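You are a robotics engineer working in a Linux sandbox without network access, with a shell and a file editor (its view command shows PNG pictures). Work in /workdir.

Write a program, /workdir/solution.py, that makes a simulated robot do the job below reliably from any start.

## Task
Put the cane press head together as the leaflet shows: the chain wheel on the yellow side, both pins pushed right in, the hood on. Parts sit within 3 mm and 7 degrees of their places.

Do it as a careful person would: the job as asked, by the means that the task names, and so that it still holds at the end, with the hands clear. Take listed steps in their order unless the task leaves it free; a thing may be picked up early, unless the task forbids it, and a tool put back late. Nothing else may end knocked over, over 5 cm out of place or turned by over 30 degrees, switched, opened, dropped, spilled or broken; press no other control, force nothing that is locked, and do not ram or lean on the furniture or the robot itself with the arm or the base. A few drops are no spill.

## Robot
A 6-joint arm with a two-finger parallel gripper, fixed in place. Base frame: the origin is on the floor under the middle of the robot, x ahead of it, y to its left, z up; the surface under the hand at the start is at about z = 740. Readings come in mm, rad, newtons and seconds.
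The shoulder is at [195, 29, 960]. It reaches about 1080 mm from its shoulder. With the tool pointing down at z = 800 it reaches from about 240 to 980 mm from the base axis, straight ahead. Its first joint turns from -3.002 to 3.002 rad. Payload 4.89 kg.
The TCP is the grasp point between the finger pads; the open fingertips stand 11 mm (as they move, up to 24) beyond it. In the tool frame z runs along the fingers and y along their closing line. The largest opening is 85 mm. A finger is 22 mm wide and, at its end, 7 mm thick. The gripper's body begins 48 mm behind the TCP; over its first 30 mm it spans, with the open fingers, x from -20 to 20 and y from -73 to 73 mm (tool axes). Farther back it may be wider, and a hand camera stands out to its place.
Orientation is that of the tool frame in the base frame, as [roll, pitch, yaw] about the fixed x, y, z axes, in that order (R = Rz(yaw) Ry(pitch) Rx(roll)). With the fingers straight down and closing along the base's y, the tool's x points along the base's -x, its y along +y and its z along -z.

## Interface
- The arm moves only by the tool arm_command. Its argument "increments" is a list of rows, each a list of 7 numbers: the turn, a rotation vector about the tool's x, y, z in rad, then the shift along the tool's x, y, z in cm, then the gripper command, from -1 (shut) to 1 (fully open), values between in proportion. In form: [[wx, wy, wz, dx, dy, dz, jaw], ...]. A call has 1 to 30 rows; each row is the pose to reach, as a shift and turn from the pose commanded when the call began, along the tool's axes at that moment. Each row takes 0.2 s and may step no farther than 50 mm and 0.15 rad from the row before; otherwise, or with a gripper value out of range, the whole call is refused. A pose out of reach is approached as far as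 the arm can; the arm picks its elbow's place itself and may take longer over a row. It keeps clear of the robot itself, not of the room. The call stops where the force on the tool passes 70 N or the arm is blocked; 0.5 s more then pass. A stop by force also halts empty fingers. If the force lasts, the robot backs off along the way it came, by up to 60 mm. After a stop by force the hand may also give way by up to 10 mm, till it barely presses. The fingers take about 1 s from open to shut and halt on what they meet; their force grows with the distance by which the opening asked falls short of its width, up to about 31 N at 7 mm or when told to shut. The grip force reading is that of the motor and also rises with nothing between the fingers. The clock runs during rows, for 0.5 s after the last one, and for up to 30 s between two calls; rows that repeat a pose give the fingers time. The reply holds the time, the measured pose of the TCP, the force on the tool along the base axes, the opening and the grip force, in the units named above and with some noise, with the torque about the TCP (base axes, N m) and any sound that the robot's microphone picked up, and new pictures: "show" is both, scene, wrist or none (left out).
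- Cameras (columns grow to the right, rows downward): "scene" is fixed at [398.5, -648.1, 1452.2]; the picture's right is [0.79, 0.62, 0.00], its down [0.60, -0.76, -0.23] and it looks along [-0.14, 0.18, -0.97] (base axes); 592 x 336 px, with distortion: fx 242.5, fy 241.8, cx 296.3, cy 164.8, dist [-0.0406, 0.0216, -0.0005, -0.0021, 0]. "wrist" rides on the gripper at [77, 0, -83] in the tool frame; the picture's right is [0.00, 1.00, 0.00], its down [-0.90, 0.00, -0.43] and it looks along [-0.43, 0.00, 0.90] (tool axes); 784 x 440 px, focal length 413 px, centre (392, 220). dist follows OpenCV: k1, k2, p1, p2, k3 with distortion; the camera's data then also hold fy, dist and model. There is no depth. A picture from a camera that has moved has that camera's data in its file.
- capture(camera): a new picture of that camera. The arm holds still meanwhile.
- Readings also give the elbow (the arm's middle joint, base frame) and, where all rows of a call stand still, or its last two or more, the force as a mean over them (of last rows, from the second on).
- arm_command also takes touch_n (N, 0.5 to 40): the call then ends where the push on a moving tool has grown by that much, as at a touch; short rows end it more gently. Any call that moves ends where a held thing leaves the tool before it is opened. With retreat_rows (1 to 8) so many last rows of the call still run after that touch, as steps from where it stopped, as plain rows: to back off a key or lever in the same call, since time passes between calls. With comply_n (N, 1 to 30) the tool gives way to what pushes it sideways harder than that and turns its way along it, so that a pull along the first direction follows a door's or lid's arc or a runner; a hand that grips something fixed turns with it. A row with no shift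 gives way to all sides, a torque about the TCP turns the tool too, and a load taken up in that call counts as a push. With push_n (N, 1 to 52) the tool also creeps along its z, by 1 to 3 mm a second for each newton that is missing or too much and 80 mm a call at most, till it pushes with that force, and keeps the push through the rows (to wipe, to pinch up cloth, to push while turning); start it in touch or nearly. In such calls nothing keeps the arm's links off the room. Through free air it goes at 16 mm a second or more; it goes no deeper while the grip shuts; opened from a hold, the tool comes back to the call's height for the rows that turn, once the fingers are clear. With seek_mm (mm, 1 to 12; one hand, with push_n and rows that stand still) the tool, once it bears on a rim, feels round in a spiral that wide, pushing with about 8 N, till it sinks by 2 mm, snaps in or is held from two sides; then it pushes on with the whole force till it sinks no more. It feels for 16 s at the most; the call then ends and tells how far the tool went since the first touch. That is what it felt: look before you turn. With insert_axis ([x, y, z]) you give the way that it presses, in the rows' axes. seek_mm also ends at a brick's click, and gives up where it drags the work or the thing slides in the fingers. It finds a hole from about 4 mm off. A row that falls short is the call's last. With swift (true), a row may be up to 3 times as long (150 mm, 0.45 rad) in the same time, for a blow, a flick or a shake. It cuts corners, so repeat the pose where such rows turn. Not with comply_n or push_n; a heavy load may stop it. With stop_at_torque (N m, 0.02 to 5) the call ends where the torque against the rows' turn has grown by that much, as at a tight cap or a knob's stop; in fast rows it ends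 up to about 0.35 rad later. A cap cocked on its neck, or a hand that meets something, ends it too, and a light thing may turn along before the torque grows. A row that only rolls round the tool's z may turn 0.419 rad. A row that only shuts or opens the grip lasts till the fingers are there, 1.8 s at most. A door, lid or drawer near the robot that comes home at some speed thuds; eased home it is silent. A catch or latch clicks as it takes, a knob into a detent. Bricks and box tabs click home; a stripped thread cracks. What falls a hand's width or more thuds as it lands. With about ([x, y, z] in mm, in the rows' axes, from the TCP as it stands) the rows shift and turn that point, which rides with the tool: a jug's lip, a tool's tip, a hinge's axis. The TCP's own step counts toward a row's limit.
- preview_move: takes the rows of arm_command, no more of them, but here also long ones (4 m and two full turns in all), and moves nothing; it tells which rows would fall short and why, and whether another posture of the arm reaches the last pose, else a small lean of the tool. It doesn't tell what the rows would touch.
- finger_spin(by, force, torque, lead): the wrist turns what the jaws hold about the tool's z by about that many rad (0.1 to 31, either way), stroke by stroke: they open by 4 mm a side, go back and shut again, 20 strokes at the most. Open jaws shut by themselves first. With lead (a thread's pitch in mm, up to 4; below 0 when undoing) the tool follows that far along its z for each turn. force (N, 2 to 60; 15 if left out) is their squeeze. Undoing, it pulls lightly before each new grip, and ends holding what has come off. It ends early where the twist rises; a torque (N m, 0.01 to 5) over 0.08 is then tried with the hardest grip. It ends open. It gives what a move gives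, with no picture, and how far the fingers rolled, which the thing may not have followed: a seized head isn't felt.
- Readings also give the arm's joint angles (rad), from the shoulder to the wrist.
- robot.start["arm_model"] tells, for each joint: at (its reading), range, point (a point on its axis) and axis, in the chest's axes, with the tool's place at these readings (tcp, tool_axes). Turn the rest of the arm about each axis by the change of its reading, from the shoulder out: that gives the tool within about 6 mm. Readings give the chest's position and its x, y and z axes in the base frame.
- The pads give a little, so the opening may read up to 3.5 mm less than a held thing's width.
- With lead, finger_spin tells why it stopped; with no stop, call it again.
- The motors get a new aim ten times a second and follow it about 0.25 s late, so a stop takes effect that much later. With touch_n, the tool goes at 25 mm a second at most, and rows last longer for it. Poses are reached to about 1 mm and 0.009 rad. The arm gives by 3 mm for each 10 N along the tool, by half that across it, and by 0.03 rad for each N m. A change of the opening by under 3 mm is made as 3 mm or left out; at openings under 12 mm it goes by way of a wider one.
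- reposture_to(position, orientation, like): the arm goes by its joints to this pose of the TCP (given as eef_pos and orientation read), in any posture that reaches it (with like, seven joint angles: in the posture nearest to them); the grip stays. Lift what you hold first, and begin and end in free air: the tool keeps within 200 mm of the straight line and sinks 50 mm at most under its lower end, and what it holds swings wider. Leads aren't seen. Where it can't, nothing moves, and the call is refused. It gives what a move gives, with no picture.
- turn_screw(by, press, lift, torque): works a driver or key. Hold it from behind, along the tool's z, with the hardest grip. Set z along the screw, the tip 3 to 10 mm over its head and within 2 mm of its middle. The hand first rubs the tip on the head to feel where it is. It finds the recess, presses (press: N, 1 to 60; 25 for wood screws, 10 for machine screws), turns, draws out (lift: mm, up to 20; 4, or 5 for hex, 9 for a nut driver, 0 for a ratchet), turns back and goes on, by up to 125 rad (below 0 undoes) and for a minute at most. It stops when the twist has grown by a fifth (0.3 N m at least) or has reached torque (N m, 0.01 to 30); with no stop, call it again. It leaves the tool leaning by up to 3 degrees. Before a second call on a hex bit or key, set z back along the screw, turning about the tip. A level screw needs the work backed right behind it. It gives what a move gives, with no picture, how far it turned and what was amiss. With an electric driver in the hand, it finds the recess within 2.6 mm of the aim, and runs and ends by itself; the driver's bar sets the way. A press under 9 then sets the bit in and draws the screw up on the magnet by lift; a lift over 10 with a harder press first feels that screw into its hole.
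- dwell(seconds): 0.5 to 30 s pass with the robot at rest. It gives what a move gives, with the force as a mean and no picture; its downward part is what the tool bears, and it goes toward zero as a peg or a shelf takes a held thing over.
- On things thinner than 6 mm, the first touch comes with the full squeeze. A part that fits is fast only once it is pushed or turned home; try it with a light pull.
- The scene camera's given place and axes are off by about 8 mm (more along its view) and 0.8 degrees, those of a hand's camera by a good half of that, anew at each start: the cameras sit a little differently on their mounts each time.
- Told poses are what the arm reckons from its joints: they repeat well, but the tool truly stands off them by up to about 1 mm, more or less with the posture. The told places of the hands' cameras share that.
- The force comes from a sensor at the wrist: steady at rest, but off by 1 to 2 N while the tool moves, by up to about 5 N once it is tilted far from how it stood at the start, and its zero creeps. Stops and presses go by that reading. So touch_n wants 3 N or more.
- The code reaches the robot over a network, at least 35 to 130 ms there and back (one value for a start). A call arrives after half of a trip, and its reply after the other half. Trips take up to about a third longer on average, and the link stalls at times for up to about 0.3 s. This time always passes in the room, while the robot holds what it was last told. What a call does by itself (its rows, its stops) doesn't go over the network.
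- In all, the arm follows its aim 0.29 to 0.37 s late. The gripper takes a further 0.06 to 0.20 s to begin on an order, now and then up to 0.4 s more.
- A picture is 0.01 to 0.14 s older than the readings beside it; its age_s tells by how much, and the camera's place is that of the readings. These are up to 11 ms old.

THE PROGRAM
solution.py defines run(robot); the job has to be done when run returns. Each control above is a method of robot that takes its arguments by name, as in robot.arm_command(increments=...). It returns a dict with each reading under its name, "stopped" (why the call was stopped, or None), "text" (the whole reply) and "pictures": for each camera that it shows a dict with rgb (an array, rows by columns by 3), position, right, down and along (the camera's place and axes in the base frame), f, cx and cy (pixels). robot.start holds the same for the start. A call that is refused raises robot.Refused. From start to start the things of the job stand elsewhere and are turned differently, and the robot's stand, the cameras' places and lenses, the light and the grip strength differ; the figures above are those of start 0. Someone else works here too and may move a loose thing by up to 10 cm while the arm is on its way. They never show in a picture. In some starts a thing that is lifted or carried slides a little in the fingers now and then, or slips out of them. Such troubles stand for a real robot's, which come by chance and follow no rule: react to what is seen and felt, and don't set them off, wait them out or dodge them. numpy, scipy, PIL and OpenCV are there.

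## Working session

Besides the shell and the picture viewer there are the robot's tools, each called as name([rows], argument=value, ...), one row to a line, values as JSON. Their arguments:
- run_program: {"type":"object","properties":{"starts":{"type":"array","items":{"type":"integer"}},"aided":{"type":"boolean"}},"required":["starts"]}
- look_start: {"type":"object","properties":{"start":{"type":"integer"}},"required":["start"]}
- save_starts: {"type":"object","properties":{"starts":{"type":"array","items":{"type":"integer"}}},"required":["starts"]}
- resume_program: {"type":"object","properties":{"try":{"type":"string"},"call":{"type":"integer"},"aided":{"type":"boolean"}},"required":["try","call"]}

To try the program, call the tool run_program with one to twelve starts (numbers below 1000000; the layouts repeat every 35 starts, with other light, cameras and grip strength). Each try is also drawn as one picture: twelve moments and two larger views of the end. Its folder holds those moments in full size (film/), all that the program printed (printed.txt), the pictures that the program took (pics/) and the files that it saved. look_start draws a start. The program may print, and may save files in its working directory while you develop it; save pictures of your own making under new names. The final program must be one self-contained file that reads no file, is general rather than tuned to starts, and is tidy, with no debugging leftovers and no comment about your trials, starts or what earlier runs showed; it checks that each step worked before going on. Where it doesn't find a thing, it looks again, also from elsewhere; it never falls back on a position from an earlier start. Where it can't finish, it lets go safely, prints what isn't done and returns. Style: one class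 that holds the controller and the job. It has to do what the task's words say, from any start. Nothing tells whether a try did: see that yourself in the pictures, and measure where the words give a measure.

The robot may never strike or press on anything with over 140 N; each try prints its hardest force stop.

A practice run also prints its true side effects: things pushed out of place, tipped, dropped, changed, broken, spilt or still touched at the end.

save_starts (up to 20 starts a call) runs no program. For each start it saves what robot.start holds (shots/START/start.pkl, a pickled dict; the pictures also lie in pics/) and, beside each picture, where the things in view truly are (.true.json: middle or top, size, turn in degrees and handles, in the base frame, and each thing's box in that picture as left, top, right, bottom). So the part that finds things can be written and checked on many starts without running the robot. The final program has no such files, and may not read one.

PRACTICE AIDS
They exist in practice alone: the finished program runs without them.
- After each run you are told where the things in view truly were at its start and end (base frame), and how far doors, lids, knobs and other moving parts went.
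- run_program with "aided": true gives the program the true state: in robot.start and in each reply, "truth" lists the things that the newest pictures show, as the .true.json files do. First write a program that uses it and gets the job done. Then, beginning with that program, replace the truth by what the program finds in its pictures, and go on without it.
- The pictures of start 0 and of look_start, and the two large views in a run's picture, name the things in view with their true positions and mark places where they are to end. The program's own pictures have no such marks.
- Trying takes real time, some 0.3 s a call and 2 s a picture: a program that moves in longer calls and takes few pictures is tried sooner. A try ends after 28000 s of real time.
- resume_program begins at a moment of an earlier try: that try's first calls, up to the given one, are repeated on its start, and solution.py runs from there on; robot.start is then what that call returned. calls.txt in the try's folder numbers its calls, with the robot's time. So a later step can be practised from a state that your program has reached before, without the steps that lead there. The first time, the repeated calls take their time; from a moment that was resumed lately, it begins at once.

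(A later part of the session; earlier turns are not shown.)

run_program(starts=[114,110,123,124,125,126,127,128,129,130,131,132], aided=true)

```text
start 114: the program ran to its end; ended at 667 s after 310 calls; force stops 0; side effects: none; picture: runs/022_start114/film.png
truly, at the start (base frame, mm): cane press frame middle [644.0, -389.0, 823.0], turned -135.0 degrees; bronze bearing middle [512.0, -283.0, 751.0], turned 149.0 degrees; bronze bearing middle [603.0, -294.0, 751.0], turned -85.0 degrees; nylon bearing middle [721.0, -461.0, 761.0], turned 163.0 degrees; nylon bearing middle [932.0, -283.0, 753.0], turned -82.0 degrees; cap bearing middle [658.0, -117.0, 768.0], turned -48.0 degrees; cap bearing middle [856.0, -311.0, 768.0], turned -171.0 degrees; juice pan middle [906.0, -37.0, 756.0], turned -35.0 degrees; locking pin middle [739.0, -135.0, 769.0], turned -130.0 degrees; locking pin middle [701.0, -182.0, 769.0], turned -130.0 degrees; drive roller middle [415.0, -594.0, 778.0], turned -45.0 degrees; plain roller middle [480.0, -654.0, 778.0], turned -45.0 degrees; roller hood middle [317.0, -493.0, 769.0], turned -115.0 degrees
truly, at the end (base frame, mm): cane press frame middle [644.0, -389.0, 823.0], turned -135.0 degrees; bronze bearing middle [601.0, -431.0, 789.0], turned -135.0 degrees; nylon bearing middle [601.0, -431.0, 821.0], turned 45.0 degrees; nylon bearing middle [686.0, -347.0, 821.0], turned -135.0 degrees; cap bearing middle [686.0, -346.0, 860.0], turned -135.0 degrees; cap bearing middle [601.0, -431.0, 860.0], turned -135.0 degrees; juice pan middle [643.0, -388.0, 763.0], turned 45.0 degrees; locking pin middle [682.0, -343.0, 882.0], turned -135.0 degrees; locking pin middle [598.0, -427.0, 882.0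], turned -135.0 degrees; drive roller middle [642.0, -390.0, 799.0], turned -45.0 degrees; plain roller middle [643.0, -390.0, 841.0], turned 135.0 degrees; roller hood middle [643.0, -389.0, 917.0], turned -135.0 degrees; cane press head leaflet middle [851.0, -588.0, 873.0], turned -136.0 degrees; cane roller board middle [409.0, -584.0, 759.0], turned -135.0 degrees
The press head is assembled.
cpu 69 calls 310

start 110: the program ran to its end; ended at 621 s after 285 calls; force stops 0; side effects: none; picture: runs/022_start110/film.png
truly, at the start (base frame, mm): cane press frame middle [525.0, -682.0, 823.0], turned -140.0 degrees; bronze bearing middle [879.0, -548.0, 751.0], turned -157.0 degrees; bronze bearing middle [758.0, -336.0, 751.0], turned -139.0 degrees; nylon bearing middle [472.0, -555.0, 761.0], turned 127.0 degrees; nylon bearing middle [639.0, -285.0, 771.0], turned 39.0 degrees; cap bearing middle [586.0, -294.0, 763.0], turned -5.0 degrees; cap bearing middle [477.0, -418.0, 763.0], turned -156.0 degrees; juice pan middle [731.0, -530.0, 760.0], turned 21.0 degrees; locking pin middle [595.0, -428.0, 769.0], turned -134.0 degrees; locking pin middle [553.0, -472.0, 769.0], turned -134.0 degrees; drive roller middle [283.0, -840.0, 778.0], turned -44.0 degrees; plain roller middle [348.0, -900.0, 778.0], turned -44.0 degrees; roller hood middle [179.0, -787.0, 769.0], turned -153.0 degrees
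truly, at the end (base frame, mm): cane press frame middle [525.0, -682.0, 823.0], turned -140.0 degrees; bronze bearing middle [571.0, -644.0, 789.0], turned -140.0 degrees; bronze bearing middle [479.0, -721.0, 789.0], turned -140.0 degrees; nylon bearing middle [480.0, -721.0, 821.0], turned 40.0 degrees; nylon bearing middle [571.0, -644.0, 821.0], turned 40.0 degrees; cap bearing middle [480.0, -721.0, 860.0], turned -140.0 degrees; cap bearing middle [571.0, -644.0, 860.0], turned -140.0 degrees; juice pan middle [525.0, -682.0, 763.0], turned 40.0 degrees; locking pin middle [568.0, -639.0, 882.0], turned -140.0 degrees; locking pin middle [476.0, -717.0, 882.0], turned -140.0 degrees; drive roller middle [524.0, -684.0, 799.0], turned -50.0 degrees; plain roller middle [525.0, -683.0, 841.0], turned 130.0 degrees; roller hood middle [524.0, -681.0, 917.0], turned -140.0 degrees; cane press head leaflet middle [650.0, -862.0, 873.0], turned -133.0 degrees; cane roller board middle [276.0, -830.0, 759.0], turned -134.0 degrees; cane bearing board middle [667.0, -447.0, 755.0], turned -134.0 degrees
The press head is assembled.
cpu 76 calls 285

start 123: the program ran to its end; ended at 691 s after 308 calls; force stops 0; side effects: none; picture: runs/022_start123/film.png
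truly, at the start (base frame, mm): cane press frame middle [513.0, -628.0, 823.0], turned -124.0 degrees; bronze bearing middle [617.0, -537.0, 756.0], turned 55.0 degrees; bronze bearing middle [890.0, -410.0, 751.0], turned 166.0 degrees; nylon bearing middle [394.0, -477.0, 761.0], turned -16.0 degrees; nylon bearing middle [689.0, -547.0, 771.0], turned 150.0 degrees; cap bearing middle [819.0, -291.0, 758.0], turned 28.0 degrees; cap bearing middle [562.0, -243.0, 758.0], turned -7.0 degrees; juice pan middle [769.0, -362.0, 760.0], turned -61.0 degrees; locking pin middle [602.0, -367.0, 769.0], turned -135.0 degrees; locking pin middle [559.0, -410.0, 769.0], turned -135.0 degrees; drive roller middle [292.0, -775.0, 778.0], turned -44.0 degrees; roller hood middle [235.0, -655.0, 769.0], turned 169.0 degrees; cane bearing board middle [672.0, -389.0, 755.0], turned -135.0 degrees
truly, at the end (base frame, mm): cane press frame middle [513.0, -628.0, 823.0], turned -124.0 degrees; bronze bearing middle [479.0, -679.0, 789.0], turned 56.0 degrees; bronze bearing middle [547.0, -579.0, 789.0], turned -124.0 degrees; nylon bearing middle [479.0, -678.0, 821.0], turned -124.0 degrees; nylon bearing middle [546.0, -579.0, 821.0], turned 56.0 degrees; cap bearing middle [479.0, -677.0, 860.0], turned 56.0 degrees; cap bearing middle [547.0, -578.0, 860.0], turned -124.0 degrees; juice pan middle [512.0, -627.0, 763.0], turned 56.0 degrees; locking pin middle [542.0, -576.0, 882.0], turned -124.0 degrees; locking pin middle [474.0, -675.0, 882.0], turned -124.0 degrees; drive roller middle [512.0, -631.0, 799.0], turned -34.0 degrees; plain roller middle [513.0, -628.0, 841.0], turned 146.0 degrees; roller hood middle [512.0, -629.0, 917.0], turned 55.0 degrees;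 cane press head leaflet middle [659.0, -812.0, 873.0], turned -128.0 degrees; cane roller board middle [285.0, -766.0, 759.0], turned -134.0 degrees; cane bearing board middle [673.0, -388.0, 755.0], turned -135.0 degrees
The press head is assembled.
cpu 75 calls 308

start 124: the program ran to its end; ended at 681 s after 310 calls; force stops 0; side effects: none; picture: runs/022_start124/film.png
truly, at the start (base frame, mm): cane press frame middle [759.0, -229.0, 823.0], turned -97.0 degrees; bronze bearing middle [592.0, -198.0, 751.0], turned 37.0 degrees; bronze bearing middle [671.0, 113.0, 761.0], turned -154.0 degrees; nylon bearing middle [571.0, -131.0, 761.0], turned -173.0 degrees; nylon bearing middle [861.0, 132.0, 771.0], turned 30.0 degrees; cap bearing middle [820.0, -73.0, 763.0], turned 130.0 degrees; cap bearing middle [931.0, 197.0, 758.0], turned -147.0 degrees; juice pan middle [753.0, 181.0, 760.0], turned -80.0 degrees; locking pin middle [682.0, 28.0, 769.0], turned -88.0 degrees; locking pin middle [684.0, -32.0, 769.0], turned -88.0 degrees; drive roller middle [753.0, -524.0, 778.0], turned 1.0 degrees; plain roller middle [841.0, -520.0, 778.0], turned 1.0 degrees; roller hood middle [624.0, -539.0, 769.0], turned -107.0 degrees; cane bearing board middle [746.0, 65.0, 755.0], turned -88.0 degrees
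truly, at the end (base frame, mm): cane press frame middle [759.0, -229.0, 823.0], turned -97.0 degrees; bronze bearing middle [766.0, -170.0, 789.0], turned 84.0 degrees; bronze bearing middle [752.0, -288.0, 789.0], turned -96.0 degrees; nylon bearing middle [752.0, -288.0, 821.0], turned -98.0 degrees; nylon bearing middle [766.0, -169.0, 821.0], turned 83.0 degrees; cap bearing middle [766.0, -170.0, 860.0], turned -97.0 degrees; cap bearing middle [751.0, -288.0, 860.0], turned -97.0 degrees; juice pan middle [760.0, -230.0, 763.0], turned 83.0 degrees; locking pin middle [747.0, -288.0, 882.0], turned -97.0 degrees; locking pin middle [761.0, -169.0, 882.0], turned -97.0 degrees; drive roller middle [758.0, -231.0, 799.0], turned -7.0 degrees; plain roller middle [759.0, -229.0, 841.0], turned -7.0 degrees; roller hood middle [758.0, -229.0, 917.0], turned -97.0 degrees; cane press head leaflet middle [1037.0, -195.0, 873.0], turned -86.0 degrees; cane roller board middle [741.0, -522.0, 759.0], turned -89.0 degrees; cane bearing board middle [746.0, 65.0, 755.0], turned -88.0 degrees
Setback: the bronze bearing has been moved.
The press head is assembled.
cpu 83 calls 310

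start 125: the program ran to its end; ended at 656 s after 298 calls; force stops 0; side effects: none; picture: runs/022_start125/film.png
truly, at the start (base frame, mm): cane press frame middle [808.0, 63.0, 823.0], turned -92.0 degrees; bronze bearing middle [622.0, 359.0, 751.0], turned 177.0 degrees; bronze bearing middle [639.0, 188.0, 751.0], turned 179.0 degrees; nylon bearing middle [652.0, 75.0, 761.0], turned 27.0 degrees; nylon bearing middle [774.0, 470.0, 771.0], turned -134.0 degrees; cap bearing middle [921.0, 287.0, 768.0], turned -93.0 degrees; cap bearing middle [719.0, 483.0, 768.0], turned 80.0 degrees; juice pan middle [917.0, 528.0, 756.0], turned -46.0 degrees; locking pin middle [739.0, 331.0, 769.0], turned -90.0 degrees; locking pin middle [739.0, 271.0, 769.0], turned -90.0 degrees; drive roller middle [806.0, -189.0, 778.0], turned 0.0 degrees; plain roller middle [894.0, -186.0, 778.0], turned 0.0 degrees; roller hood middle [679.0, -107.0, 769.0], turned -1.0 degrees
truly, at the end (base frame, mm): cane press frame middle [808.0, 63.0, 823.0], turned -92.0 degrees; bronze bearing middle [806.0, 2.0, 789.0], turned 88.0 degrees; nylon bearing middle [805.0, 3.0, 821.0], turned 88.0 degrees; nylon bearing middle [811.0, 123.0, 821.0], turned -92.0 degrees; cap bearing middle [810.0, 123.0, 860.0], turned -92.0 degrees; cap bearing middle [806.0, 3.0, 860.0], turned 88.0 degrees; juice pan middle [809.0, 62.0, 763.0], turned -92.0 degrees; locking pin middle [805.0, 123.0, 882.0], turned -92.0 degrees; locking pin middle [801.0, 4.0, 882.0], turned -92.0 degrees; drive roller middle [808.0, 60.0, 799.0], turned -2.0 degrees; plain roller middle [809.0, 62.0, 841.0], turned 178.0 degrees; roller hood middle [808.0, 63.0, 917.0], turned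 -92.0 degrees; cane roller board middle [794.0, -187.0, 759.0], turned -90.0 degrees; cane press head leaflet middle [1111.0, 58.0, 873.0], turned -92.0 degrees
The press head is assembled.
cpu 66 calls 298

start 126: the program ran to its end; ended at 859 s after 396 calls; force stops 0; side effects: none; picture: runs/022_start126/film.png
truly, at the start (base frame, mm): cane press frame middle [855.0, -328.0, 823.0], turned -95.0 degrees; bronze bearing middle [688.0, 100.0, 756.0], turned -44.0 degrees; bronze bearing middle [680.0, -215.0, 751.0], turned -126.0 degrees; nylon bearing middle [972.0, 56.0, 761.0], turned 149.0 degrees; nylon bearing middle [972.0, -38.0, 765.0], turned 74.0 degrees; cap bearing middle [622.0, -170.0, 758.0], turned -13.0 degrees; cap bearing middle [867.0, -94.0, 768.0], turned 99.0 degrees; juice pan middle [710.0, -28.0, 760.0], turned 5.0 degrees; locking pin middle [735.0, -84.0, 769.0], turned -90.0 degrees; locking pin middle [735.0, -144.0, 769.0], turned -90.0 degrees; drive roller middle [804.0, -600.0, 778.0], turned 2.0 degrees; plain roller middle [891.0, -594.0, 778.0], turned 2.0 degrees; roller hood middle [662.0, -509.0, 769.0], turned 70.0 degrees
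truly, at the end (base frame, mm): cane press frame middle [855.0, -328.0, 823.0], turned -95.0 degrees; bronze bearing middle [860.0, -268.0, 789.0], turned -95.0 degrees; bronze bearing middle [850.0, -388.0, 789.0], turned -96.0 degrees; nylon bearing middle [849.0, -388.0, 821.0], turned 85.0 degrees; nylon bearing middle [860.0, -269.0, 821.0], turned 84.0 degrees; cap bearing middle [861.0, -269.0, 860.0], turned -96.0 degrees; cap bearing middle [848.0, -389.0, 860.0], turned 85.0 degrees; juice pan middle [854.0, -329.0, 763.0], turned -96.0 degrees; locking pin middle [855.0, -268.0, 882.0], turned -95.0 degrees; locking pin middle [844.0, -387.0, 882.0], turned -95.0 degrees; drive roller middle [855.0, -331.0, 799.0], turned 175.0 degrees; plain roller middle [854.0, -328.0, 841.0], turned -6.0 degrees; roller hood middle [854.0, -329.0, 917.0], turned 84.0 degrees; cane press head leaflet middle [1105.0, -287.0, 873.0], turned -88.0 degrees; cane roller board middle [792.0, -598.0, 759.0], turned -88.0 degrees; cane bearing board middle [800.0, -50.0, 755.0], turned -90.0 degrees
Setback: the bronze bearing slipped out of the fingers.
Setback: the nylon bearing slipped out of the fingers.
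The press head is assembled.
cpu 113 calls 396

start 127: the program ran to its end; ended at 1009 s after 444 calls; force stops 0; side effects: none; picture: runs/022_start127/film.png
truly, at the start (base frame, mm): cane press frame middle [717.0, -227.0, 823.0], turned -101.0 degrees; bronze bearing middle [752.0, 74.0, 761.0], turned 105.0 degrees; bronze bearing middle [524.0, -8.0, 751.0], turned -12.0 degrees; nylon bearing middle [599.0, -188.0, 761.0], turned 107.0 degrees; nylon bearing middle [880.0, 44.0, 761.0], turned -136.0 degrees; cap bearing middle [697.0, 209.0, 758.0], turned 72.0 degrees; cap bearing middle [753.0, -4.0, 768.0], turned -107.0 degrees; juice pan middle [590.0, 186.0, 759.0], turned 60.0 degrees; locking pin middle [635.0, 16.0, 769.0], turned -90.0 degrees; locking pin middle [635.0, -44.0, 769.0], turned -90.0 degrees; drive roller middle [717.0, -519.0, 778.0], turned -1.0 degrees; plain roller middle [805.0, -518.0, 778.0], turned -1.0 degrees; roller hood middle [582.0, -506.0, 769.0], turned 178.0 degrees
truly, at the end (base frame, mm): cane press frame middle [717.0, -227.0, 823.0], turned -101.0 degrees; bronze bearing middle [706.0, -287.0, 789.0], turned 80.0 degrees; bronze bearing middle [728.0, -169.0, 789.0], turned -101.0 degrees; nylon bearing middle [706.0, -286.0, 821.0], turned 79.0 degrees; nylon bearing middle [729.0, -169.0, 821.0], turned 79.0 degrees; cap bearing middle [705.0, -286.0, 860.0], turned 79.0 degrees; cap bearing middle [728.0, -169.0, 860.0], turned -101.0 degrees; juice pan middle [717.0, -228.0, 763.0], turned 80.0 degrees; locking pin middle [700.0, -286.0, 882.0], turned -101.0 degrees; locking pin middle [723.0, -168.0, 882.0], turned -101.0 degrees; drive roller middle [716.0,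 -230.0, 799.0], turned -11.0 degrees; plain roller middle [717.0, -227.0, 841.0], turned -11.0 degrees; roller hood middle [717.0, -227.0, 917.0], turned 79.0 degrees; cane press head leaflet middle [1009.0, -216.0, 873.0], turned -97.0 degrees; cane roller board middle [705.0, -517.0, 759.0], turned -91.0 degrees; cane bearing board middle [700.0, 50.0, 755.0], turned -90.0 degrees
Setback: the pan slipped out of the fingers.
Setback: the pan has been moved.
Setback: the nylon bearing slipped out of the fingers.
The press head is assembled.
cpu 144 calls 444

start 128: the program ran to its end; ended at 671 s after 297 calls; force stops 0; side effects: none; picture: runs/022_start128/film.png
truly, at the start (base frame, mm): cane press frame middle [431.0, -672.0, 823.0], turned -135.0 degrees; bronze bearing middle [496.0, -744.0, 751.0], turned 153.0 degrees; bronze bearing middle [408.0, -552.0, 751.0], turned -173.0 degrees; nylon bearing middle [346.0, -590.0, 761.0], turned -100.0 degrees; nylon bearing middle [650.0, -408.0, 771.0], turned 77.0 degrees; cap bearing middle [726.0, -562.0, 758.0], turned -128.0 degrees; cap bearing middle [662.0, -587.0, 768.0], turned -31.0 degrees; juice pan middle [564.0, -320.0, 760.0], turned 163.0 degrees; locking pin middle [537.0, -420.0, 769.0], turned -134.0 degrees; locking pin middle [495.0, -463.0, 769.0], turned -134.0 degrees; drive roller middle [204.0, -872.0, 778.0], turned -46.0 degrees; plain roller middle [266.0, -934.0, 778.0], turned -46.0 degrees; roller hood middle [185.0, -701.0, 769.0], turned 5.0 degrees; cane roller board middle [198.0, -862.0, 759.0], turned -136.0 degrees
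truly, at the end (base frame, mm): cane press frame middle [431.0, -672.0, 823.0], turned -135.0 degrees; bronze bearing middle [474.0, -629.0, 789.0], turned 44.0 degrees; bronze bearing middle [389.0, -714.0, 789.0], turned -135.0 degrees; nylon bearing middle [389.0, -715.0, 821.0], turned -135.0 degrees; nylon bearing middle [474.0, -629.0, 821.0], turned 45.0 degrees; cap bearing middle [474.0, -629.0, 860.0], turned -135.0 degrees; cap bearing middle [389.0, -714.0, 860.0], turned -135.0 degrees; juice pan middle [432.0, -672.0, 763.0], turned -135.0 degrees; locking pin middle [471.0, -625.0, 882.0], turned -135.0 degrees; locking pin middle [385.0, -711.0, 882.0], turned -135.0 degrees; drive roller middle [430.0, -673.0, 799.0], turned -45.0 degrees; plain roller middle [432.0, -672.0, 841.0], turned 135.0 degrees; roller hood middle [432.0, -671.0, 917.0], turned 45.0 degrees; cane press head leaflet middle [645.0, -839.0, 873.0], turned -132.0 degrees; cane roller board middle [198.0, -862.0, 759.0], turned -136.0 degrees; cane bearing board middle [608.0, -441.0, 755.0], turned -134.0 degrees
The press head is assembled.
cpu 65 calls 297

start 129: the program ran to its end; ended at 803 s after 361 calls; force stops 0; side effects: none; picture: runs/022_start129/film.png
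truly, at the start (base frame, mm): cane press frame middle [673.0, -484.0, 823.0], turned -121.0 degrees; bronze bearing middle [988.0, -319.0, 751.0], turned 18.0 degrees; bronze bearing middle [885.0, -361.0, 761.0], turned 43.0 degrees; nylon bearing middle [844.0, -327.0, 771.0], turned 137.0 degrees; nylon bearing middle [901.0, -103.0, 761.0], turned -31.0 degrees; cap bearing middle [962.0, -186.0, 757.0], turned 138.0 degrees; cap bearing middle [767.0, -112.0, 768.0], turned 157.0 degrees; juice pan middle [559.0, -296.0, 750.0], turned -50.0 degrees; locking pin middle [743.0, -226.0, 769.0], turned -135.0 degrees; locking pin middle [701.0, -268.0, 769.0], turned -135.0 degrees; drive roller middle [431.0, -652.0, 778.0], turned -45.0 degrees; plain roller middle [495.0, -713.0, 778.0], turned -45.0 degrees; roller hood middle [388.0, -515.0, 769.0], turned -171.0 degrees; cane roller board middle [425.0, -643.0, 759.0], turned -135.0 degrees
truly, at the end (base frame, mm): cane press frame middle [673.0, -484.0, 823.0], turned -121.0 degrees; bronze bearing middle [704.0, -433.0, 789.0], turned 59.0 degrees; bronze bearing middle [641.0, -536.0, 789.0], turned 59.0 degrees; nylon bearing middle [642.0, -536.0, 821.0], turned 59.0 degrees; nylon bearing middle [704.0, -433.0, 821.0], turned -121.0 degrees; cap bearing middle [641.0, -536.0, 860.0], turned 59.0 degrees; cap bearing middle [703.0, -433.0, 860.0], turned 59.0 degrees; juice pan middle [673.0, -484.0, 763.0], turned 59.0 degrees; locking pin middle [699.0, -430.0, 882.0], turned -121.0 degrees; locking pin middle [637.0, -534.0, 882.0], turned -121.0 degrees; drive roller middle [671.0, -486.0, 799.0], turned -31.0 degrees; plain roller middle [673.0, -484.0, 841.0], turned 149.0 degrees; roller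 hood middle [672.0, -484.0, 917.0], turned -121.0 degrees; cane press head leaflet middle [817.0, -677.0, 873.0], turned -141.0 degrees; cane roller board middle [425.0, -642.0, 759.0], turned -135.0 degrees; cane bearing board middle [813.0, -247.0, 755.0], turned -135.0 degrees
Setback: the grip on the pan failed.
The press head is assembled.
cpu 104 calls 361

start 130: the program ran to its end; ended at 652 s after 294 calls; force stops 0; side effects: none; picture: runs/022_start130/film.png
truly, at the start (base frame, mm): cane press frame middle [619.0, 603.0, 823.0], turned -40.0 degrees; bronze bearing middle [448.0, 496.0, 751.0], turned 121.0 degrees; bronze bearing middle [433.0, 778.0, 761.0], turned 128.0 degrees; nylon bearing middle [300.0, 904.0, 761.0], turned 126.0 degrees; nylon bearing middle [484.0, 556.0, 761.0], turned -141.0 degrees; cap bearing middle [481.0, 689.0, 768.0], turned 75.0 degrees; cap bearing middle [322.0, 769.0, 768.0], turned 151.0 degrees; juice pan middle [442.0, 914.0, 756.0], turned -156.0 degrees; locking pin middle [347.0, 665.0, 769.0], turned -45.0 degrees; locking pin middle [390.0, 623.0, 769.0], turned -45.0 degrees; drive roller middle [770.0, 370.0, 778.0], turned 45.0 degrees; plain roller middle [830.0, 435.0, 778.0], turned 45.0 degrees; roller hood middle [632.0, 306.0, 769.0], turned -72.0 degrees
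truly, at the end (base frame, mm): cane press frame middle [619.0, 603.0, 823.0], turned -40.0 degrees; bronze bearing middle [573.0, 642.0, 789.0], turned 139.0 degrees; bronze bearing middle [665.0, 565.0, 789.0], turned 140.0 degrees; nylon bearing middle [666.0, 565.0, 821.0], turned 140.0 degrees; nylon bearing middle [573.0, 642.0, 821.0], turned -40.0 degrees; cap bearing middle [665.0, 564.0, 860.0], turned 140.0 degrees; juice pan middle [620.0, 603.0, 763.0], turned 141.0 degrees; locking pin middle [570.0, 638.0, 882.0], turned -40.0 degrees; locking pin middle [662.0, 561.0, 882.0], turned -40.0 degrees; drive roller middle [621.0, 602.0, 799.0], turned 50.0 degrees; plain roller middle [619.0, 604.0, 841.0], turned 50.0 degrees; roller hood middle [619.0, 602.0, 917.0], turned -40.0 degrees; cane press head leaflet middle [756.0, 782.0, 873.0], turned -49.0 degrees; cane roller board middle [761.0, 364.0, 759.0], turned -45.0 degrees; cane bearing board middle [369.0, 736.0, 755.0], turned -45.0 degrees
The press head is assembled.
cpu 68 calls 294

start 131: the program ran to its end; ended at 678 s after 315 calls; force stops 0; side effects: none; picture: runs/022_start131/film.png
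truly, at the start (base frame, mm): cane press frame middle [680.0, -70.0, 823.0], turned -90.0 degrees; bronze bearing middle [783.0, -68.0, 751.0], turned 131.0 degrees; bronze bearing middle [547.0, 28.0, 751.0], turned -84.0 degrees; nylon bearing middle [813.0, 196.0, 761.0], turned 48.0 degrees; nylon bearing middle [762.0, 74.0, 771.0], turned 106.0 degrees; cap bearing middle [707.0, 240.0, 768.0], turned 82.0 degrees; cap bearing middle [823.0, 274.0, 758.0], turned 27.0 degrees; juice pan middle [644.0, 373.0, 756.0], turned 43.0 degrees; locking pin middle [572.0, 174.0, 769.0], turned -94.0 degrees; locking pin middle [568.0, 114.0, 769.0], turned -94.0 degrees; drive roller middle [661.0, -333.0, 778.0], turned -1.0 degrees; plain roller middle [749.0, -331.0, 778.0], turned -1.0 degrees; roller hood middle [526.0, -244.0, 769.0], turned -50.0 degrees; cane roller board middle [649.0, -330.0, 759.0], turned -91.0 degrees
truly, at the end (base frame, mm): cane press frame middle [680.0, -70.0, 823.0], turned -90.0 degrees; bronze bearing middle [680.0, -10.0, 789.0], turned -89.0 degrees; bronze bearing middle [680.0, -130.0, 789.0], turned -91.0 degrees; nylon bearing middle [680.0, -10.0, 821.0], turned 90.0 degrees; nylon bearing middle [679.0, -129.0, 821.0], turned 90.0 degrees; cap bearing middle [680.0, -10.0, 860.0], turned 90.0 degrees; cap bearing middle [679.0, -130.0, 860.0], turned 90.0 degrees; juice pan middle [680.0, -70.0, 763.0], turned 89.0 degrees; locking pin middle [675.0, -10.0, 882.0], turned -90.0 degrees; locking pin middle [675.0, -130.0, 882.0], turned -90.0 degrees; drive roller middle [680.0, -72.0, 799.0], turned 0.0 degrees; plain roller middle [680.0, -70.0, 841.0], turned 180.0 degrees; roller hood middle [680.0, -70.0, 917.0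], turned -90.0 degrees; cane roller board middle [649.0, -330.0, 759.0], turned -91.0 degrees; cane press head leaflet middle [960.0, -85.0, 873.0], turned -90.0 degrees; cane bearing board middle [639.0, 204.0, 755.0], turned -94.0 degrees
Setback: the grip on the cap bearing failed.
The press head is assembled.
cpu 74 calls 315

start 132: the program ran to its end; ended at 938 s after 431 calls; force stops 0; side effects: none; picture: runs/022_start132/film.png
truly, at the start (base frame, mm): cane press frame middle [346.0, -724.0, 823.0], turned -134.0 degrees; bronze bearing middle [597.0, -442.0, 761.0], turned -36.0 degrees; bronze bearing middle [522.0, -380.0, 761.0], turned -10.0 degrees; nylon bearing middle [750.0, -534.0, 761.0], turned -146.0 degrees; nylon bearing middle [439.0, -818.0, 761.0], turned -174.0 degrees; cap bearing middle [394.0, -407.0, 753.0], turned -77.0 degrees; cap bearing middle [354.0, -451.0, 757.0], turned -172.0 degrees; juice pan middle [654.0, -482.0, 758.0], turned -152.0 degrees; locking pin middle [445.0, -520.0, 769.0], turned -135.0 degrees; locking pin middle [402.0, -562.0, 769.0], turned -135.0 degrees; drive roller middle [155.0, -922.0, 778.0], turned -45.0 degrees; plain roller middle [219.0, -982.0, 778.0], turned -45.0 degrees; roller hood middle [125.0, -794.0, 769.0], turned -106.0 degrees; cane bearing board middle [515.0, -541.0, 755.0], turned -135.0 degrees
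truly, at the end (base frame, mm): cane press frame middle [346.0, -724.0, 823.0], turned -134.0 degrees; bronze bearing middle [387.0, -681.0, 789.0], turned 46.0 degrees; bronze bearing middle [304.0, -767.0, 789.0], turned -135.0 degrees; nylon bearing middle [387.0, -680.0, 821.0], turned -134.0 degrees; nylon bearing middle [304.0, -768.0, 821.0], turned -133.0 degrees; cap bearing middle [386.0, -681.0, 860.0], turned 46.0 degrees; cap bearing middle [304.0, -767.0, 860.0], turned 46.0 degrees; juice pan middle [345.0, -724.0, 763.0], turned -134.0 degrees; locking pin middle [384.0, -677.0, 882.0], turned -134.0 degrees; locking pin middle [301.0, -764.0, 882.0], turned -134.0 degrees; drive roller middle [344.0, -726.0, 799.0], turned 136.0 degrees; plain roller middle [346.0, -724.0, 841.0], turned 136.0 degrees; roller hood middle [346.0, -724.0, 917.0], turned -134.0 degrees; cane bearing board middle [515.0, -541.0, 755.0], turned -135.0 degrees; cane roller board middle [148.0, -912.0, 759.0], turned -135.0 degrees; cane press head leaflet middle [558.0, -925.0, 873.0], turned -141.0 degrees
Setback: the pan slipped out of the fingers.
Setback: the bronze bearing slipped out of the fingers.
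Setback: the bronze bearing slipped out of the fingers.
The press head is assembled.
cpu 138 calls 431
```

```bash
cd /workdir && ls && wc -l src/*.py && export OMP_NUM_THREADS=1 OPENBLAS_NUM_THREADS=1 && python3 dev/sum.py '022*' | head -150
```

```text
dev
pics
runs
shots
solution.py
src
start0
stops.txt
tmp
trace.txt
  217 src/a_geometry.py
  213 src/b_models.py
   85 src/c_pictures.py
  243 src/d_arm.py
  274 src/e_vision.py
  133 src/f_plan.py
  157 src/g_stock.py
  273 src/h_job.py
 1595 total
022_start110 true off [0.4 0.5 0.5 1.  1.1 0.5 1.1 1.1 0.5 0.9 1.1 1.4]
   71 bronze: direct cost 6.0 lean 25/25 short 59 open 4 | 186 cap be: hand [-2.0, 1.5, 2.5] tilt -1 err[-1 2 -1] tilt2 | 252 pin cp: hand [0.1, 1.0, 0.4] tilt 4 err[-0 1 -1] tilt87 | 263 pin cp: seat [0.1 0.5 -1.5 -0.0 -0.7 0.3] | 284 hood c: seat [0.7 1.4 -0.5 0.5 0.1 -0.1]
022_start130 true off [1.1 0.5 0.6 0.7 1.  0.6 1.1 0.5 0.6 0.9 0.9 1. ]
   30 pan cp: rest cost 2.1 lean 33/40[- | 293 hood c: seat [-0.7 1.1 -1.7 0.6 -0.5 0.5]
022_start131 true off [0.4 0.  0.  0.6 1.4 0.  0.5 1.  0.  0.8 0.8 0. ]
   81 bronze: hand [-2.6, -0.5, 2.0] tilt 0 err[0 2 -1] tilt0 | 180 cap be: grip on cap bearing failed
022_start128 true off [1.1 0.6 0.8 1.  0.8 0.8 1.1 0.6 0.8 0.8 1.7 1.4]
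   48 pan cp: seat [1.8 0.1 2.5 0.8 -1.5 0.7] | 48 pan cp: reseat | 57 pan cp: hand [2.4, -0.2, 1.9] tilt 0 err[1 -0 0] tilt0
022_start114 true off [1.5 0.7 0.6 0.9 0.7 0.6 1.5 0.7 0.7 1.2 1.2 1. ]
   59 bronze: hand [0.0, 0.9, 2.7] tilt -1 err[-1 0 -0] tilt1 | 132 nylon : rest cost 3.2 lean 7/7[-36 | 146 nylon : rest cost 2.9 lean 37/52[- | 191 plain : hand [2.3, -0.3, -0.2] tilt -0 err[-1 -1 1] tilt90 | 253 pin cp: hand [0.4, 0.8, -1.1] tilt 3 err[-1 -0 0] tilt88
022_start125 true off [1.5 1.1 1.2 0.9 0.7 0.7 1.5 0.3 0.3 1.1 0.9 0. ]
   30 pan cp: rest cost 3.9 lean 25/29[4 | 54 pan cp: hand [-1.2, 1.2, 2.7] tilt 1 err[-2 -1 -3] tilt1
022_start124 true off [1.5 0.6 0.6 0.9 0.6 0.5 0.5 0.9 0.6 0.8 0.9 1. ]
   74 bronze: bronze bearing has been moved | 309 hood c: seat [0.6 1.5 -0.3 0.7 0.1 -0.1]
022_start123 true off [1.5 1.4 0.7 1.3 0.5 1.  0.5 0.7 0.5 1.4 1.1 1.4]
   38 pan cp: hand [0.4, -2.8, 0.6] tilt 0 err[-1 3 0] tilt4 | 51 bronze: rest cost 2.5 lean 1/29[-3 | 85 bronze: direct cost 6.3 lean 15/15 short 54 open 4 | 85 bronze: rest cost 1.6 lean 7/7[-32 | 230 cap be: hand [-2.5, 0.9, 1.6] tilt 0 err[-1 3 0] tilt1
022_start129 true off [0.4 1.2 0.4 1.  0.6 0.4 0.5 1.2 1.  1.6 1.  1. ]
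   36 pan cp: grip on pan failed | 107 bronze: direct cost 11.1 lean 29/30 short 59 open  | 107 bronze: rest cost 3.9 lean 34/35[4 | 223 cap be: rest cost 1.4 lean 7/7[420 | 238 cap be: direct cost 5.4 lean 55/35 short 4 open 41 | 238 cap be: rest cost 2.1 lean 55/35[4 | 352 hood c: hand [1.4, -0.6, -2.8] tilt -0 err[-0 1 -1] tilt2 | 360 hood c: seat [0.6 -0.2 -1.4 -0.8 0.4 0.2]
022_start126 true off [1.5 0.7 0.7 0.9 0.4 1.  1.1 1.8 0.8 0.9 1.1 1.4]
   83 bronze: bronze bearing slipped | 111 bronze: rest cost 1.7 lean 8/7[-44 | 172 nylon : nylon bearing slipped | 220 nylon : rest cost 2.8 lean 15/14[- | 234 nylon : rest cost 2.9 lean 37/52[-
022_start132 true off [1.1 0.8 0.6 0.8 0.8 0.7 0.5 0.8 1.4 0.8 0.9 0. ]
   37 pan cp: pan slipped | 113 bronze: bronze bearing slipped | 150 bronze: bronze bearing slipped | 178 bronze: rest cost 3.4 lean 29/59[- | 295 cap be: rest cost 3.9 lean 30/59[- | 330 cap be: rest cost 3.1 lean 37/52[-
022_start127 true off [1.1 1.  1.  1.1 0.1 1.3 0.5 0.9 1.  1.6 1.2 0. ]
   37 pan cp: pan slipped | 67 pan cp: pan has been moved | 103 pan cp: hand [0.7, 0.6, 0.6] tilt 3 err[0 -1 4] tilt4 | 108 pan cp: RETRY | 108 pan cp: hand [1.0, 0.9, -1.3] tilt 4 err[2 -1 6] tilt0 | 113 pan cp: RETRY | 118 pan cp: RETRY | 123 pan cp: RETRY | 128 pan cp: RETRY | 136 pan cp: seat [3.0 -0.4 -0.2 -0.2 0.0 -0.1] | 136 pan cp: reseat | 160 bronze: hand [-0.7, 0.5, 2.5] tilt -0 err[-0 0 -0] tilt1 | 241 nylon : nylon bearing slipped | 269 nylon : rest cost 1.2 lean 0/0[-36 | 283 nylon : rest cost 3.1 lean 45/45[- | 305 nylon : hand [-0.0, 0.2, 3.4] tilt 3 err[-1 -0 1] tilt177
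```

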